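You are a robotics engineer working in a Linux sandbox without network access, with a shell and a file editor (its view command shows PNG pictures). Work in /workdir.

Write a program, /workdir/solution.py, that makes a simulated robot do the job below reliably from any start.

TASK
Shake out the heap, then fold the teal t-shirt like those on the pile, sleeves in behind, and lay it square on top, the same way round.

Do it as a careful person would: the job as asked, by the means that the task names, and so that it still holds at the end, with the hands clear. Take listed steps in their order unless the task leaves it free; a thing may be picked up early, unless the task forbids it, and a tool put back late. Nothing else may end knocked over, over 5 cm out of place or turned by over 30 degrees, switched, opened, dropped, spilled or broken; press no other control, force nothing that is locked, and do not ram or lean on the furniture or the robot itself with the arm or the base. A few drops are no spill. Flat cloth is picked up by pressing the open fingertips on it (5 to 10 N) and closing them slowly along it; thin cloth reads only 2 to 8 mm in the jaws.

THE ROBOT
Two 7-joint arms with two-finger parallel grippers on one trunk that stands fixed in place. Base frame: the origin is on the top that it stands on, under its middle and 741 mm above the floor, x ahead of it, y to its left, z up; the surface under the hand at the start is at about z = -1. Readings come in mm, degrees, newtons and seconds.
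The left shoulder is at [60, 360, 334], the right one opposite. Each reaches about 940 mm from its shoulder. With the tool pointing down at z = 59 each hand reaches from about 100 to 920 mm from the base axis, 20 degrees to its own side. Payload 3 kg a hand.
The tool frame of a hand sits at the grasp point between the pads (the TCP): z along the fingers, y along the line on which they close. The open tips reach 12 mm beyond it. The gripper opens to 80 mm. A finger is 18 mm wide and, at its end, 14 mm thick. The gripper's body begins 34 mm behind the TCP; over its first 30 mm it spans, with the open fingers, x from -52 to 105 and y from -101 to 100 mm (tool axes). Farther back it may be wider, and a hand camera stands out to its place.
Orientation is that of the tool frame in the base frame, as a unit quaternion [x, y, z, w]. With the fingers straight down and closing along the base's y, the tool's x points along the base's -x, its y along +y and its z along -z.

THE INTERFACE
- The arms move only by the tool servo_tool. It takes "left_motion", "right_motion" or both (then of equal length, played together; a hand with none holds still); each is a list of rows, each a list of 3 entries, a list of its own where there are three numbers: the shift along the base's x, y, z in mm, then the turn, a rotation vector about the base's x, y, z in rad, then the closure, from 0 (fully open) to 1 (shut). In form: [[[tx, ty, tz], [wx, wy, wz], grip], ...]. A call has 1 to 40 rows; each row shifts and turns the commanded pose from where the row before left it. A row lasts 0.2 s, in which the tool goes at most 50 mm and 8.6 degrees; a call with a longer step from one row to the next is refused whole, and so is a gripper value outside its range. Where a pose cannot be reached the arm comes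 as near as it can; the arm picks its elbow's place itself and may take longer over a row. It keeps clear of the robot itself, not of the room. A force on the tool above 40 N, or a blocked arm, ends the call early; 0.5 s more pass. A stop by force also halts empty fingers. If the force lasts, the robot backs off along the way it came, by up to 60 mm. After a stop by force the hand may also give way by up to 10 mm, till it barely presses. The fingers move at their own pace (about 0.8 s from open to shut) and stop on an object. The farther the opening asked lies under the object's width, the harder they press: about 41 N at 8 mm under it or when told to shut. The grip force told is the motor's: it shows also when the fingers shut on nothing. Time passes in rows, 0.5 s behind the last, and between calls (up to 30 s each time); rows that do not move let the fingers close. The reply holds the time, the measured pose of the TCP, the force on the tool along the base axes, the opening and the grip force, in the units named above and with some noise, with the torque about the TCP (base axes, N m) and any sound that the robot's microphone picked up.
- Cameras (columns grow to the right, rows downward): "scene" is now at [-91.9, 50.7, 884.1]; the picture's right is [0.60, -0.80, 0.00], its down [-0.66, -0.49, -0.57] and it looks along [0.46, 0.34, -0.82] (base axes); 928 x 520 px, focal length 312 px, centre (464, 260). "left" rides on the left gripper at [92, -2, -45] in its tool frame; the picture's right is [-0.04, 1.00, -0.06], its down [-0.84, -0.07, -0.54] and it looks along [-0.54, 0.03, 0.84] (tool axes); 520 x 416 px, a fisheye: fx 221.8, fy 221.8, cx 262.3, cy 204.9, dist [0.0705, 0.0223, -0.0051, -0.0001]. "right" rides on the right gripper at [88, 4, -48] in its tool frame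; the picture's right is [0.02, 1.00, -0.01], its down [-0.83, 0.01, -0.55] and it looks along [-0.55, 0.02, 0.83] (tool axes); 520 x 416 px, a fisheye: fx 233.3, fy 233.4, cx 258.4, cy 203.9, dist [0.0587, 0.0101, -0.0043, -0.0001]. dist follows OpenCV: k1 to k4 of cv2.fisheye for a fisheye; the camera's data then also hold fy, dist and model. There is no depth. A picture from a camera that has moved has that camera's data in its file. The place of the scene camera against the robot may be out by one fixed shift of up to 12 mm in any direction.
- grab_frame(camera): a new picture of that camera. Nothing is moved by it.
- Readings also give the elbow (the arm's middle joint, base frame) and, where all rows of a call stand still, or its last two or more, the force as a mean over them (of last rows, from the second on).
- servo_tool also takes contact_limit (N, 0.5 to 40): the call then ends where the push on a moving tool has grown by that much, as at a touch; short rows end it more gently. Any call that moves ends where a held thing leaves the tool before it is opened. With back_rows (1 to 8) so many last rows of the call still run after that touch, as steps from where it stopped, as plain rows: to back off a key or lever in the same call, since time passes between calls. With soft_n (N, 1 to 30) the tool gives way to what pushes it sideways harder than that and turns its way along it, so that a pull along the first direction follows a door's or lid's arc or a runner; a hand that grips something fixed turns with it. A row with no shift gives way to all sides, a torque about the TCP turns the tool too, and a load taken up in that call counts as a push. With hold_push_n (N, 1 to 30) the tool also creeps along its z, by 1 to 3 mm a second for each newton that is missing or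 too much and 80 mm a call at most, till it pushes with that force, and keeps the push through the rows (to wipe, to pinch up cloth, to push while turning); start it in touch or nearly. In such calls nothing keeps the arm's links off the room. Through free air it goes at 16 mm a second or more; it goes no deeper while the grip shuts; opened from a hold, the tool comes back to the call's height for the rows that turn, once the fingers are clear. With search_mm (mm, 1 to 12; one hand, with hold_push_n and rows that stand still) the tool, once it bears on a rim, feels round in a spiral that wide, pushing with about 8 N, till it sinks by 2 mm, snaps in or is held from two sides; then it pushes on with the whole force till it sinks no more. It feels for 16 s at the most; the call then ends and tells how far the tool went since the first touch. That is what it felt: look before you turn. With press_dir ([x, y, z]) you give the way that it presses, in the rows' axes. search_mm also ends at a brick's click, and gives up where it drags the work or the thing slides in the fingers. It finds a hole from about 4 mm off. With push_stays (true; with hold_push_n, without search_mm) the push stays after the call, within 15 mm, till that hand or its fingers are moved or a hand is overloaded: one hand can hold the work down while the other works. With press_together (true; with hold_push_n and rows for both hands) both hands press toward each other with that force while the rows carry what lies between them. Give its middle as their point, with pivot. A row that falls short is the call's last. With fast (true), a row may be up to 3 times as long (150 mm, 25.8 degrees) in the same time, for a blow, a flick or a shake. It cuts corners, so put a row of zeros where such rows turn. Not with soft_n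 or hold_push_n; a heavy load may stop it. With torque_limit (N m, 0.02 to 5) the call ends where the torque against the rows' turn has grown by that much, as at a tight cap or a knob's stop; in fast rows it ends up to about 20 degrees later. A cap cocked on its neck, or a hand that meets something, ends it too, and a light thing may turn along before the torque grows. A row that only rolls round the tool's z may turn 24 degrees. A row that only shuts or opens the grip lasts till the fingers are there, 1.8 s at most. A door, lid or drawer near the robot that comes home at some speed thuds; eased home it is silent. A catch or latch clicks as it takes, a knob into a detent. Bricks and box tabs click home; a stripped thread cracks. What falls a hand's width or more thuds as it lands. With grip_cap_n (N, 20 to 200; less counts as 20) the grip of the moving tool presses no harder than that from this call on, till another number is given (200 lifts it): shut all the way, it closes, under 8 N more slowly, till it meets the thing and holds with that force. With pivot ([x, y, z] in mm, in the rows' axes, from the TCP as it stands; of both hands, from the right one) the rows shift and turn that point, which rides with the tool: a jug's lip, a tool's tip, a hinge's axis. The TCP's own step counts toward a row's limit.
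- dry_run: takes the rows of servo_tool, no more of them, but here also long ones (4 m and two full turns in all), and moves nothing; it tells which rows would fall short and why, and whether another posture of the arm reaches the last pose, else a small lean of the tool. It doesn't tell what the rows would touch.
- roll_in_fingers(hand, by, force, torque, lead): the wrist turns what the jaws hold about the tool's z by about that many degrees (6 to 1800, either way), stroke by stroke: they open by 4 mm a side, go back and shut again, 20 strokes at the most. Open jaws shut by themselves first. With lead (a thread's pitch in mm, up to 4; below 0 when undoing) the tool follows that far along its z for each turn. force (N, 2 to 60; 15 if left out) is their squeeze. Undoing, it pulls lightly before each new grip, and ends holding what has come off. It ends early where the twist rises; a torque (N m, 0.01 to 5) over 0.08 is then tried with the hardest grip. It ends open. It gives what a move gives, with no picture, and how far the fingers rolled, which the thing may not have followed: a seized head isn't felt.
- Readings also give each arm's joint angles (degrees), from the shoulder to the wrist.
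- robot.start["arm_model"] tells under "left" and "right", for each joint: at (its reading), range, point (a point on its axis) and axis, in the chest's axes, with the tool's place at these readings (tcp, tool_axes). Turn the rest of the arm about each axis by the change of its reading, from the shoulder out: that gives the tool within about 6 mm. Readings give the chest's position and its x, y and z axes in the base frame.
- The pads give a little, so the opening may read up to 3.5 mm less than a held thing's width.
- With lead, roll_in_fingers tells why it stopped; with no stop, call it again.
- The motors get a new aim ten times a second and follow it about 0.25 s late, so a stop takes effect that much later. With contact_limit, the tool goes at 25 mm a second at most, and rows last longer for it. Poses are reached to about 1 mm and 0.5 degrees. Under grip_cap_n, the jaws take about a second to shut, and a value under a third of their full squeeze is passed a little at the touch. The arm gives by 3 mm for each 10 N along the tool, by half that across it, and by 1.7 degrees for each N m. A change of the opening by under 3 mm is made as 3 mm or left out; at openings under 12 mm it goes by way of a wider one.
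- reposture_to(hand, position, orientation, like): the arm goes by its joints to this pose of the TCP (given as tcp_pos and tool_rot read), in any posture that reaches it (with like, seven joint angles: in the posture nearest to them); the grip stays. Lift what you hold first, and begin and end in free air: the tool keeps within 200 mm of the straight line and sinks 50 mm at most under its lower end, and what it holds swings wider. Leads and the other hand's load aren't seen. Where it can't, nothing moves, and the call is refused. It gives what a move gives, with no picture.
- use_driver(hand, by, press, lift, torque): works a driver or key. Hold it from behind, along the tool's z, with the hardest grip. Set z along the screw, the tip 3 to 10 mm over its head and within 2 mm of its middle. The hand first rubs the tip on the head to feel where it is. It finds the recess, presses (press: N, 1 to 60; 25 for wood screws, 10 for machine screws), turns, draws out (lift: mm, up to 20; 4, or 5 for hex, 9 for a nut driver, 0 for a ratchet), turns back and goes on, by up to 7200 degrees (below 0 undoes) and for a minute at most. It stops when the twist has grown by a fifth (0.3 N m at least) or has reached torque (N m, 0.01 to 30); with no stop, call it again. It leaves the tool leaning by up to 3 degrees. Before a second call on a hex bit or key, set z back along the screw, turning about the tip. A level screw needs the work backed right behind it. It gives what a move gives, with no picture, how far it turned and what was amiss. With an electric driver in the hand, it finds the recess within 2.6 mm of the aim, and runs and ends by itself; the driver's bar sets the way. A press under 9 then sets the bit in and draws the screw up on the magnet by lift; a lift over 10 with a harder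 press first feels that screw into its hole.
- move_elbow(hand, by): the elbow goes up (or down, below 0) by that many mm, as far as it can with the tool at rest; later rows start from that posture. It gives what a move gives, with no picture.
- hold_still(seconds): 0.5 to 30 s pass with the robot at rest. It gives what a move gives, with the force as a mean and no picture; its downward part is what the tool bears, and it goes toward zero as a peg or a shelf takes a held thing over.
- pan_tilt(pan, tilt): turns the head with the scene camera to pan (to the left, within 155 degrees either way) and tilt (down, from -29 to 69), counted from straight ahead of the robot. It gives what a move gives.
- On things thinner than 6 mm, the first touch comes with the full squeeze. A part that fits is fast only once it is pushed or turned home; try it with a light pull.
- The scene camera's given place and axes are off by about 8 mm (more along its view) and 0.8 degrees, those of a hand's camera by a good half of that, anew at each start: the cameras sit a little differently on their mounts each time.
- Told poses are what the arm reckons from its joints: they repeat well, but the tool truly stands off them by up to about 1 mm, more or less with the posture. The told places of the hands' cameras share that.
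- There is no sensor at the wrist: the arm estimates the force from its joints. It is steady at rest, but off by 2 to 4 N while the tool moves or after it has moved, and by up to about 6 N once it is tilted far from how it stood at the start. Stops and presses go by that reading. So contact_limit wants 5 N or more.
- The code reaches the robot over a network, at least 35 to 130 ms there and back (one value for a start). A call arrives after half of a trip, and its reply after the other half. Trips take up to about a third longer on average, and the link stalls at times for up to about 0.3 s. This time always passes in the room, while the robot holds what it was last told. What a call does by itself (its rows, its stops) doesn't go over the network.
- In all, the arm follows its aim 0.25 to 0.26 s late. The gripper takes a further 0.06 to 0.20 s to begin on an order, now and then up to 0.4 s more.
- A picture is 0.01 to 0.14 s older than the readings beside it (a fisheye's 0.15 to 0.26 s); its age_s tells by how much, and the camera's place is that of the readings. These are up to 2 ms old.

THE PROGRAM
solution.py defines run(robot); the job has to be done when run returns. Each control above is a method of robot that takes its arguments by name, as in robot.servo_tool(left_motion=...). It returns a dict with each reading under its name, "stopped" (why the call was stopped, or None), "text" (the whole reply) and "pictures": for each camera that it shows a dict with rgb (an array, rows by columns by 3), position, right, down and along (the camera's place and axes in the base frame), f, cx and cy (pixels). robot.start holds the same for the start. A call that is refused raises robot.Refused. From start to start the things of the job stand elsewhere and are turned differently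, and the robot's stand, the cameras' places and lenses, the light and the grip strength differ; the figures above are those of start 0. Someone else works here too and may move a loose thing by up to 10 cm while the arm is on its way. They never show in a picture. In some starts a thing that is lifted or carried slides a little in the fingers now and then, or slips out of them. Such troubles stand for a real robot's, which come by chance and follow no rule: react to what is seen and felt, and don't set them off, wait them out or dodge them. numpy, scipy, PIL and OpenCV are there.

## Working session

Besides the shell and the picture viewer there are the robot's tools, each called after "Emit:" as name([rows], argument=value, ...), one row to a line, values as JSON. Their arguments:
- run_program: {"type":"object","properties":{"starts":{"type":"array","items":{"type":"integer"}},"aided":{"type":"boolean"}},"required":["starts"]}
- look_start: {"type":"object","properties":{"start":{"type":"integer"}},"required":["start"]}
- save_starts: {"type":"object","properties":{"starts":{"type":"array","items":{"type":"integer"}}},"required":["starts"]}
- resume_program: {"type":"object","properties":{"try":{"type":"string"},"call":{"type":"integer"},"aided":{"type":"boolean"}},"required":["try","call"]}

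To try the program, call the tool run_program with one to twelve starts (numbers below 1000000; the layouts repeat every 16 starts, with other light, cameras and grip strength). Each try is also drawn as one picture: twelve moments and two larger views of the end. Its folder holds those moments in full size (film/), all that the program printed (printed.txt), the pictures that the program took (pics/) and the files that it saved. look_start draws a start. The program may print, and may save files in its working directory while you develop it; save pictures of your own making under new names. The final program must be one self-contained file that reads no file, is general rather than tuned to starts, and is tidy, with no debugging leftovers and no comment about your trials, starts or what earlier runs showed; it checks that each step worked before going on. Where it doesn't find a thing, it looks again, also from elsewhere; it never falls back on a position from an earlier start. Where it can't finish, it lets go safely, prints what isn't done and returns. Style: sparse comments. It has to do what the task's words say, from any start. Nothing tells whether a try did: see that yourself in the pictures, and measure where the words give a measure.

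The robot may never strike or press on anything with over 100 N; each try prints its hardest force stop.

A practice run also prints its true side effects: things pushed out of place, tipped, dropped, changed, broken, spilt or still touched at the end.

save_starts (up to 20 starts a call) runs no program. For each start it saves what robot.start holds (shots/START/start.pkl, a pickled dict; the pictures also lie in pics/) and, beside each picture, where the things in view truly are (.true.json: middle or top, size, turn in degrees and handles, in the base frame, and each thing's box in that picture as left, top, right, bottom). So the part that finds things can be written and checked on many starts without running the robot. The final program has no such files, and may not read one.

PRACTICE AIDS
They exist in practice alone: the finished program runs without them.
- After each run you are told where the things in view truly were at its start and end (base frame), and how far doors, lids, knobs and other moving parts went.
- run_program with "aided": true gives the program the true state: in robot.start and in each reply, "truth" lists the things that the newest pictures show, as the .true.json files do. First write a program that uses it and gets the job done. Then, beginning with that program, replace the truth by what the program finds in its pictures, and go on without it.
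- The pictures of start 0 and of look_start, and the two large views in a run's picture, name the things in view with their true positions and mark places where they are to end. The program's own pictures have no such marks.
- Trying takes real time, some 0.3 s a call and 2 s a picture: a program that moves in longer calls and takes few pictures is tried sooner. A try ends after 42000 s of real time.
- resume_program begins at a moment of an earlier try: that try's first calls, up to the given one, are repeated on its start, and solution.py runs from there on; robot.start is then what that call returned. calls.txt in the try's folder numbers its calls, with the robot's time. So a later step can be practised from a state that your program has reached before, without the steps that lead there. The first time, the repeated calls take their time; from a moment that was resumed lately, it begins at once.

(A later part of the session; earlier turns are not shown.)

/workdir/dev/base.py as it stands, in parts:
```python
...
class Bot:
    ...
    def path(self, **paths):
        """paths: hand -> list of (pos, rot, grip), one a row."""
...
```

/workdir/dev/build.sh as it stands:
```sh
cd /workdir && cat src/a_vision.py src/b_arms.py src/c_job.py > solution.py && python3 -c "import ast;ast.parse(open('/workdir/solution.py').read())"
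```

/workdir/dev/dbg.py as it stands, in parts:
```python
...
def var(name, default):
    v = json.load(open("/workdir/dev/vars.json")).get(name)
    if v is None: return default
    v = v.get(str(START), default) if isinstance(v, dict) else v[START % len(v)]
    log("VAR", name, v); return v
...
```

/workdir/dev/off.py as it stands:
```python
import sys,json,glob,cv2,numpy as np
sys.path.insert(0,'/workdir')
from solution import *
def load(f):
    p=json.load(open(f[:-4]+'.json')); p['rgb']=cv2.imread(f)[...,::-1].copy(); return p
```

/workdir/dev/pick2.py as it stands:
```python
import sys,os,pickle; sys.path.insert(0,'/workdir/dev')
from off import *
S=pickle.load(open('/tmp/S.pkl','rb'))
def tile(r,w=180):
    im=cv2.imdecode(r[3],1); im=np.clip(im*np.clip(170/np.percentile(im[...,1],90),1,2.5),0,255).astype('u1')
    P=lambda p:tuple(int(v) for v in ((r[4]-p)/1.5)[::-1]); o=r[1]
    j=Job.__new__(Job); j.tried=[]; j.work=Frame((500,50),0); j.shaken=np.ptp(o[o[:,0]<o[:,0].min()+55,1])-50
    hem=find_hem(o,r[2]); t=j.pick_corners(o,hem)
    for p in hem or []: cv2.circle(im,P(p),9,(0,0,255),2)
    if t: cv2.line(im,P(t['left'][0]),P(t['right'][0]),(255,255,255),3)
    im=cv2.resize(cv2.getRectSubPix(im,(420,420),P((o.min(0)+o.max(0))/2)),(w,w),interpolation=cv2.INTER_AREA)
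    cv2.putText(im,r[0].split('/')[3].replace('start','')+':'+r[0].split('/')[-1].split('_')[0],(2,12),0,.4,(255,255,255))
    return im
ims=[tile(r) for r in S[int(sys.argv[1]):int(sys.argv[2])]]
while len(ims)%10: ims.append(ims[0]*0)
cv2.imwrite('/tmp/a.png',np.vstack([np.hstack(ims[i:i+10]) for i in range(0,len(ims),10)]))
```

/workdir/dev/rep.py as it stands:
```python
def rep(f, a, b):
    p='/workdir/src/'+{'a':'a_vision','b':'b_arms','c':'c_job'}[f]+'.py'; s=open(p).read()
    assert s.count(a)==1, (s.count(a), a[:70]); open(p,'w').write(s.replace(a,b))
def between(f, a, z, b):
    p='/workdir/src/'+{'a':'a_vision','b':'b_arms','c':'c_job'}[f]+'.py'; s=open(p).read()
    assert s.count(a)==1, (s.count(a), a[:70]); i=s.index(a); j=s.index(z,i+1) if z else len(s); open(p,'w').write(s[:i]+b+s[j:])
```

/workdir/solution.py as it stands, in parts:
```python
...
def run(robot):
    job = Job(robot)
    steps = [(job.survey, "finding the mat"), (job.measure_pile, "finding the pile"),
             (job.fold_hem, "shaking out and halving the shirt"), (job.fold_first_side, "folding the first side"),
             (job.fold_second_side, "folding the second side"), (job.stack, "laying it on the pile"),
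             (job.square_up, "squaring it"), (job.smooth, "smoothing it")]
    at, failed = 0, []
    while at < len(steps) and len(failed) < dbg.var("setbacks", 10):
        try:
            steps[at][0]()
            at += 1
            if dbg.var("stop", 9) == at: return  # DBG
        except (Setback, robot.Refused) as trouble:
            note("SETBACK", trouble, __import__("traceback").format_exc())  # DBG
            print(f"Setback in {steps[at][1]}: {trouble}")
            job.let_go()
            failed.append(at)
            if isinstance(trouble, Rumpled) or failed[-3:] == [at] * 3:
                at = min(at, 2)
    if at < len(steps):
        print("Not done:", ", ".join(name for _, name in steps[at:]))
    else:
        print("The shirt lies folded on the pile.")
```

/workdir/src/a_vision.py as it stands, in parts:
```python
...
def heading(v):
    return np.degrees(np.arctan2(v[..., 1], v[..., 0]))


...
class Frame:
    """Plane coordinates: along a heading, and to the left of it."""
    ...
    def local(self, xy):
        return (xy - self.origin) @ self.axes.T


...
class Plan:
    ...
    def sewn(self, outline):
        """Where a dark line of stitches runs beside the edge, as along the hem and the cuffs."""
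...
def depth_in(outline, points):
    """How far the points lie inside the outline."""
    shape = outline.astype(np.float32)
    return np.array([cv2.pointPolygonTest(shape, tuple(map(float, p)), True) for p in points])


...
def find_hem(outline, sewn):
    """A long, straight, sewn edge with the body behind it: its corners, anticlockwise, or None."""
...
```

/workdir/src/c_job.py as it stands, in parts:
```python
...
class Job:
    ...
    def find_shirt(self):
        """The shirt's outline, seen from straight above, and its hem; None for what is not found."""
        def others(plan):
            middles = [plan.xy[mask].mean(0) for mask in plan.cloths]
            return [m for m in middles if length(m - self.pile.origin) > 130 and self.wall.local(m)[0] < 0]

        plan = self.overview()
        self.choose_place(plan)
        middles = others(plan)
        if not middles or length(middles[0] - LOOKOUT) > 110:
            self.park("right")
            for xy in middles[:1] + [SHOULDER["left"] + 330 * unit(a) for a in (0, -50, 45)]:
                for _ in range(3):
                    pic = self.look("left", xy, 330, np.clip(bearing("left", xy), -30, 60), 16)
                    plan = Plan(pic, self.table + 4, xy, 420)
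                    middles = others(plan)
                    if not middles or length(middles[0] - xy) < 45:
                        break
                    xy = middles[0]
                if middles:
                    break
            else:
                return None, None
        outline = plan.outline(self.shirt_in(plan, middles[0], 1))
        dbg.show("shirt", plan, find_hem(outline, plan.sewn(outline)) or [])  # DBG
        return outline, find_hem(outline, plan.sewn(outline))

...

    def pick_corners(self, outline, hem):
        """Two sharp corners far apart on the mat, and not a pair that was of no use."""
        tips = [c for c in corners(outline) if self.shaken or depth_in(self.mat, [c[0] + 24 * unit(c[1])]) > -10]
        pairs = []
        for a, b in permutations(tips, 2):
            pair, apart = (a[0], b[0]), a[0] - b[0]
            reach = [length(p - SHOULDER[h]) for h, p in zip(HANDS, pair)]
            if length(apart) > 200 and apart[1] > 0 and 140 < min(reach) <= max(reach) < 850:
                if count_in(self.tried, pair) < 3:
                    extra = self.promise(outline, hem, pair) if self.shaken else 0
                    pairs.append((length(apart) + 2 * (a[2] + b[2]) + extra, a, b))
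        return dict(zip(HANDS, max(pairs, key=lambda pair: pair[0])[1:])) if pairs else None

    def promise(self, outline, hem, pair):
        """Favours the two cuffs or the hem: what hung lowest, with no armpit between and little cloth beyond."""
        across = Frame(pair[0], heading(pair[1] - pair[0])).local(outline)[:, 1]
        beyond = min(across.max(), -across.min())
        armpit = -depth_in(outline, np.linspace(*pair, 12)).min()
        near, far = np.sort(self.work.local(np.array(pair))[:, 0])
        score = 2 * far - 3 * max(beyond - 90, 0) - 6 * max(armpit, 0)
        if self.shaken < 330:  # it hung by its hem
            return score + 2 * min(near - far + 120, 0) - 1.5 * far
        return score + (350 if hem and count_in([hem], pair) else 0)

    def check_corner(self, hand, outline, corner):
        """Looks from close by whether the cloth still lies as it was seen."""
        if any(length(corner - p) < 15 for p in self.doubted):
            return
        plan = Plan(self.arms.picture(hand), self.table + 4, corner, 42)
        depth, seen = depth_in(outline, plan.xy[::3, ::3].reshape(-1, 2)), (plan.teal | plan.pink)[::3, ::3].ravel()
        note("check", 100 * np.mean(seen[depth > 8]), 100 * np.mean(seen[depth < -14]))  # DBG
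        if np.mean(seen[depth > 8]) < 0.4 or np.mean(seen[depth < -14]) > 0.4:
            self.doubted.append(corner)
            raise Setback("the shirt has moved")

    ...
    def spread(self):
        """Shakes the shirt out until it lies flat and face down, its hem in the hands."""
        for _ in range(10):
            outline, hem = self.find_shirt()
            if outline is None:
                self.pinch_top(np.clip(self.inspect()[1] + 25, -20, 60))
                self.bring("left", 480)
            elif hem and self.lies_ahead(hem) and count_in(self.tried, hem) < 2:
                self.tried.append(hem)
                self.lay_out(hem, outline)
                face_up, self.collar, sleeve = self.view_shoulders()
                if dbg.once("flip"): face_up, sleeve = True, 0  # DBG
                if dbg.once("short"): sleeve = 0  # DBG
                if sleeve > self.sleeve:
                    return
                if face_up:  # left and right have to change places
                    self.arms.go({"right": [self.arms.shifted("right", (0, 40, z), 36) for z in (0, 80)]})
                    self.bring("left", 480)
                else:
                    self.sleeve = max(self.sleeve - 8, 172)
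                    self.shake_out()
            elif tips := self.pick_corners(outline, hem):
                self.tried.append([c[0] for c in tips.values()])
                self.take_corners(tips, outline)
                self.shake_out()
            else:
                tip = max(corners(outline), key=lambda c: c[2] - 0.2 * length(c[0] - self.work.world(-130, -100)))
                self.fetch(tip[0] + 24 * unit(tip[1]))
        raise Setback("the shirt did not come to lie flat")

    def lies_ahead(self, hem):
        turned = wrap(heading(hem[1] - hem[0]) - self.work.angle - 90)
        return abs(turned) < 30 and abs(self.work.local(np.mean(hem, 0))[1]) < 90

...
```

View /tmp/a.png

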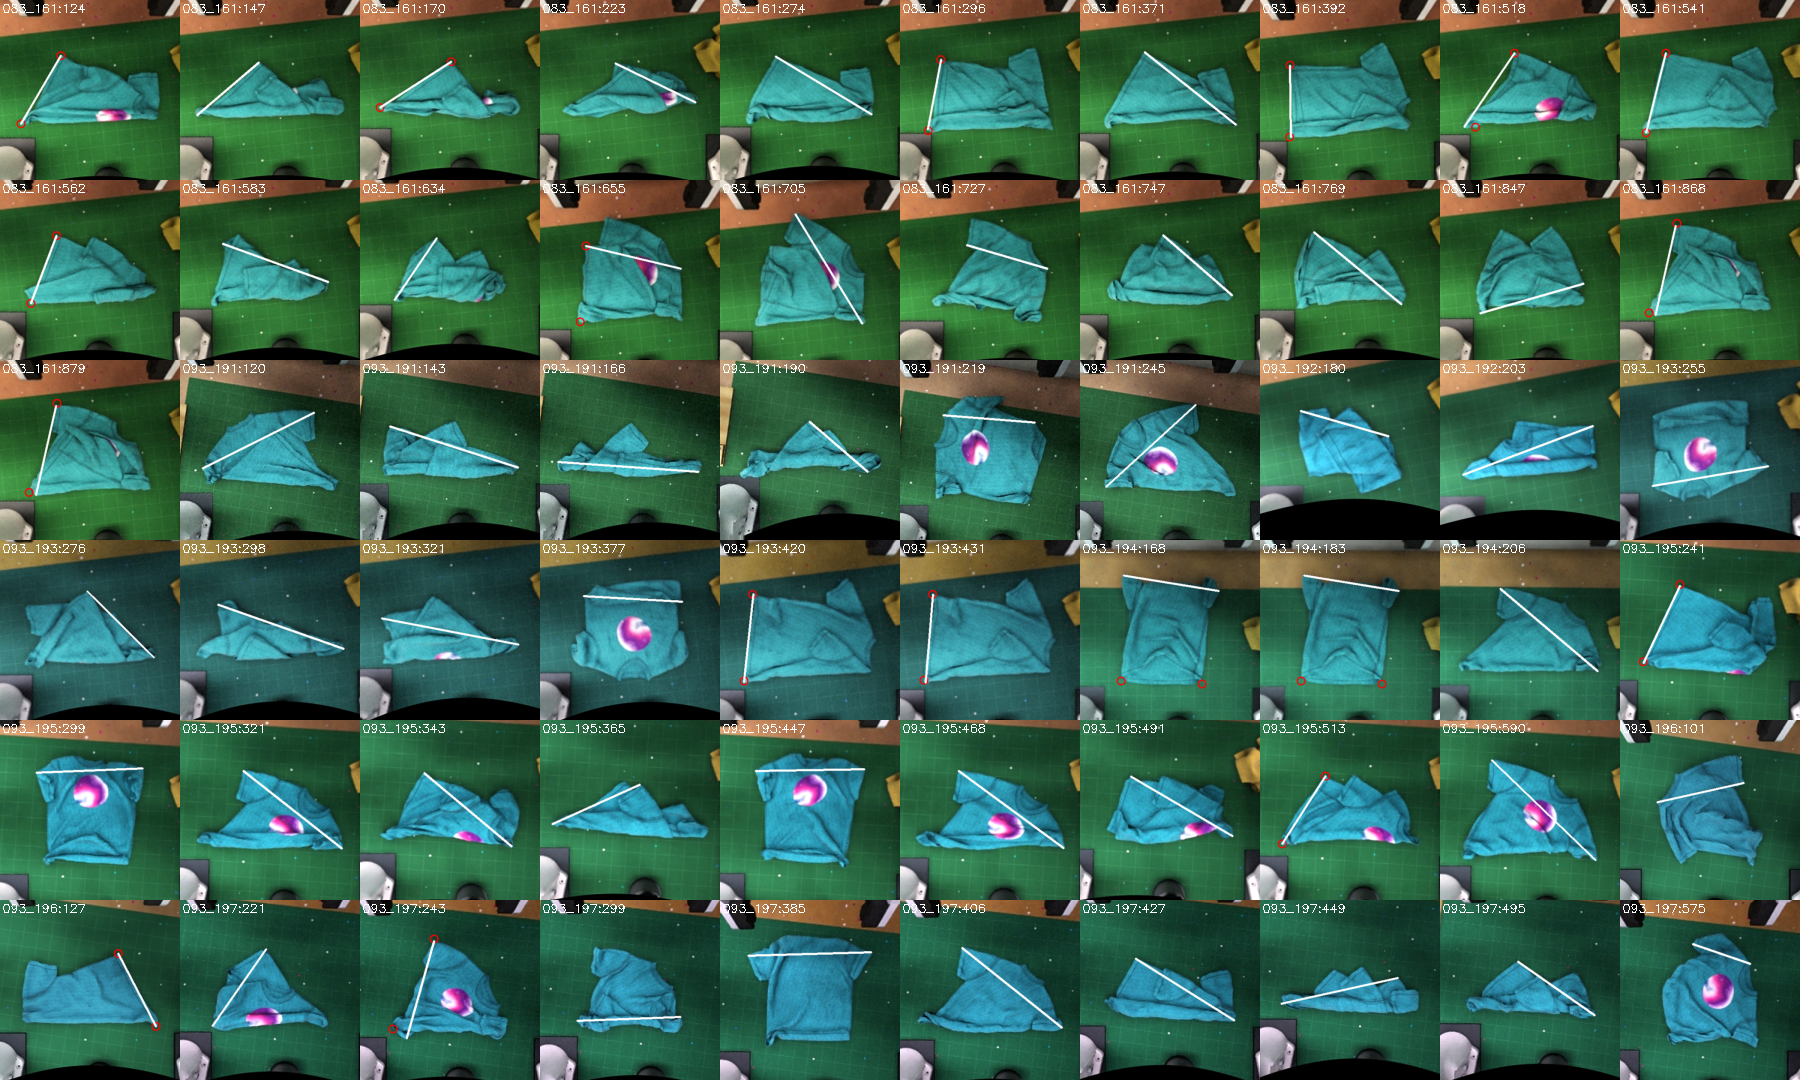

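```bash
cd /workdir && python3 - <<'E'
import sys; sys.path.insert(0,'dev')
from rep import *
rep('c','''seen from straight above, and its hem; None for what is not found."""''','''seen from straight above, and where it is sewn; None if it is not found."""''')
rep('c','        return outline, find_hem(outline, plan.sewn(outline))','        return outline, plan.sewn(outline)')
rep('c','def pick_corners(self, outline, hem):','def pick_corners(self, outline, sewn):')
rep('c','self.promise(outline, hem, pair)','self.promise(outline, sewn, pair)')
between('c','    def promise(','    def check_corner(','''    def promise(self, outline, sewn, pair):
        """Favours the two cuffs or the hem: what hung lowest, with no armpit between and little cloth beyond."""
        across = Frame(pair[0], heading(pair[1] - pair[0])).local(outline)[:, 1]
        beyond = min(across.max(), -across.min())
        armpit = -depth_in(outline, np.linspace(*pair, 12)).min()
        near, far = np.sort(self.work.local(np.array(pair))[:, 0])
        score = -3 * max(beyond - 90, 0) - 6 * max(armpit, 0)
        if self.shaken < 330:  # it hung by its hem
            return score + far / 2 + 2 * min(near - far + 120, 0)
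        return score + 2 * far + 4 * np.clip(np.sum(sewn[np.abs(across) < 25]) - 130, 0, 100) * (beyond < 35)

''')
rep('c','''            outline, hem = self.find_shirt()
''','''            outline, sewn = self.find_shirt()
''')
rep('c','elif hem and self.lies_ahead(hem)','elif (hem := find_hem(outline, sewn)) and self.lies_ahead(hem)')
rep('c','self.pick_corners(outline, hem)','self.pick_corners(outline, sewn)')
E
bash dev/build.sh; sed -i 's/j.pick_corners(o,hem)/j.pick_corners(o,r[2])/' dev/pick2.py; python3 dev/pick2.py 42 102
```

```text
(no output)
```

View /tmp/a.png

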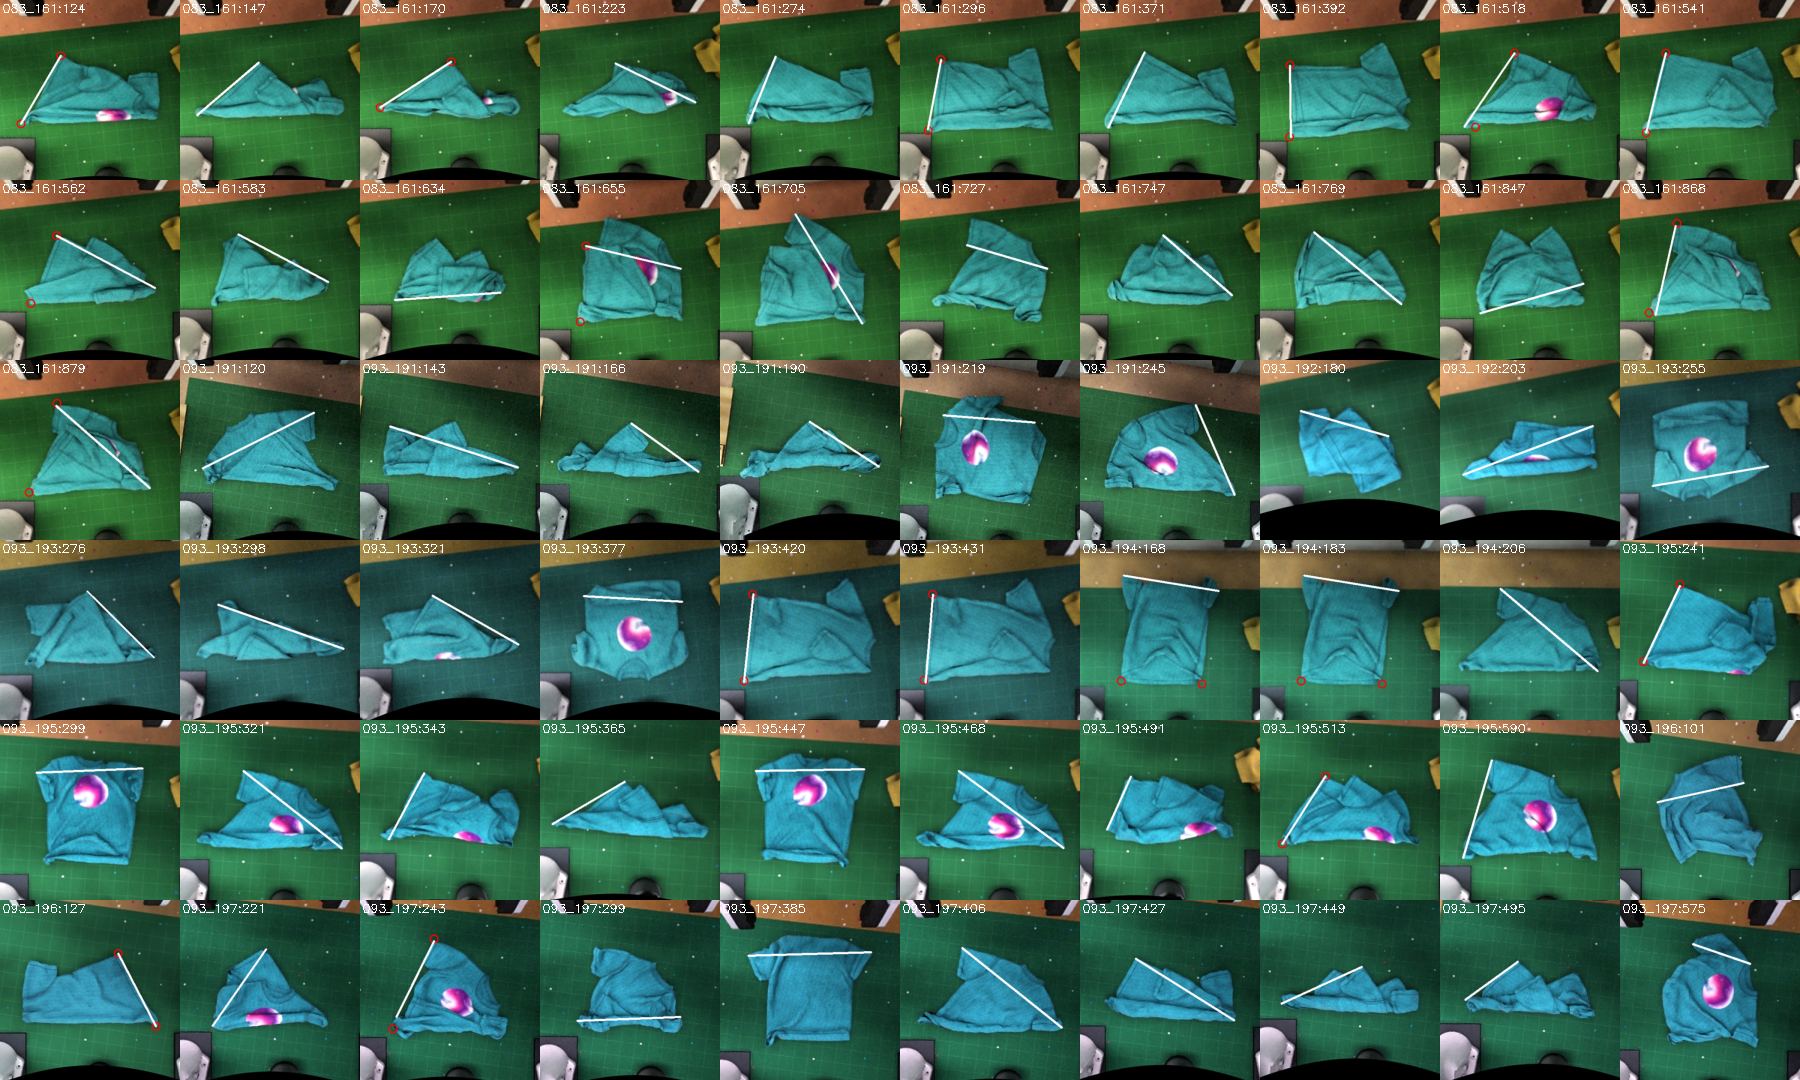

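```bash
cd /workdir && python3 - <<'E'
import sys,json; sys.path.insert(0,'dev')
from rep import *
rep('c','''        return score + 2 * far + 4 * np.clip(np.sum(sewn[np.abs(across) < 25]) - 130, 0, 100) * (beyond < 35)
''','''        seam = np.sum(sewn[np.abs(across) < 25]) if beyond < 35 and armpit < 18 else 0
        return score + 2 * far + 4 * np.clip(seam - 100, 0, 100)
''')
json.dump({"setbacks":[6],"limit":9000,"again":[202,208],"flip":[200],"short":[201,209],"slip":{"199":["draw_taut<shake_out",1,"left"],"203":["draw<lay_out",2,"left"],"204":["draw<lay_out",3,"right"],"205":["stack<run",1,"left"],"206":["lay_on_pile<stack",2,"left"],"207":["rise<shake_out",1,"right"],"210":["lay_over<fold_second_side",1,"left"]}},open('dev/vars.json','w'))
E
bash dev/build.sh; python3 dev/lint.py; python3 -m pyflakes solution.py 2>/dev/null | head; python3 dev/pick2.py 42 102
```

```text
unused globals set()
```

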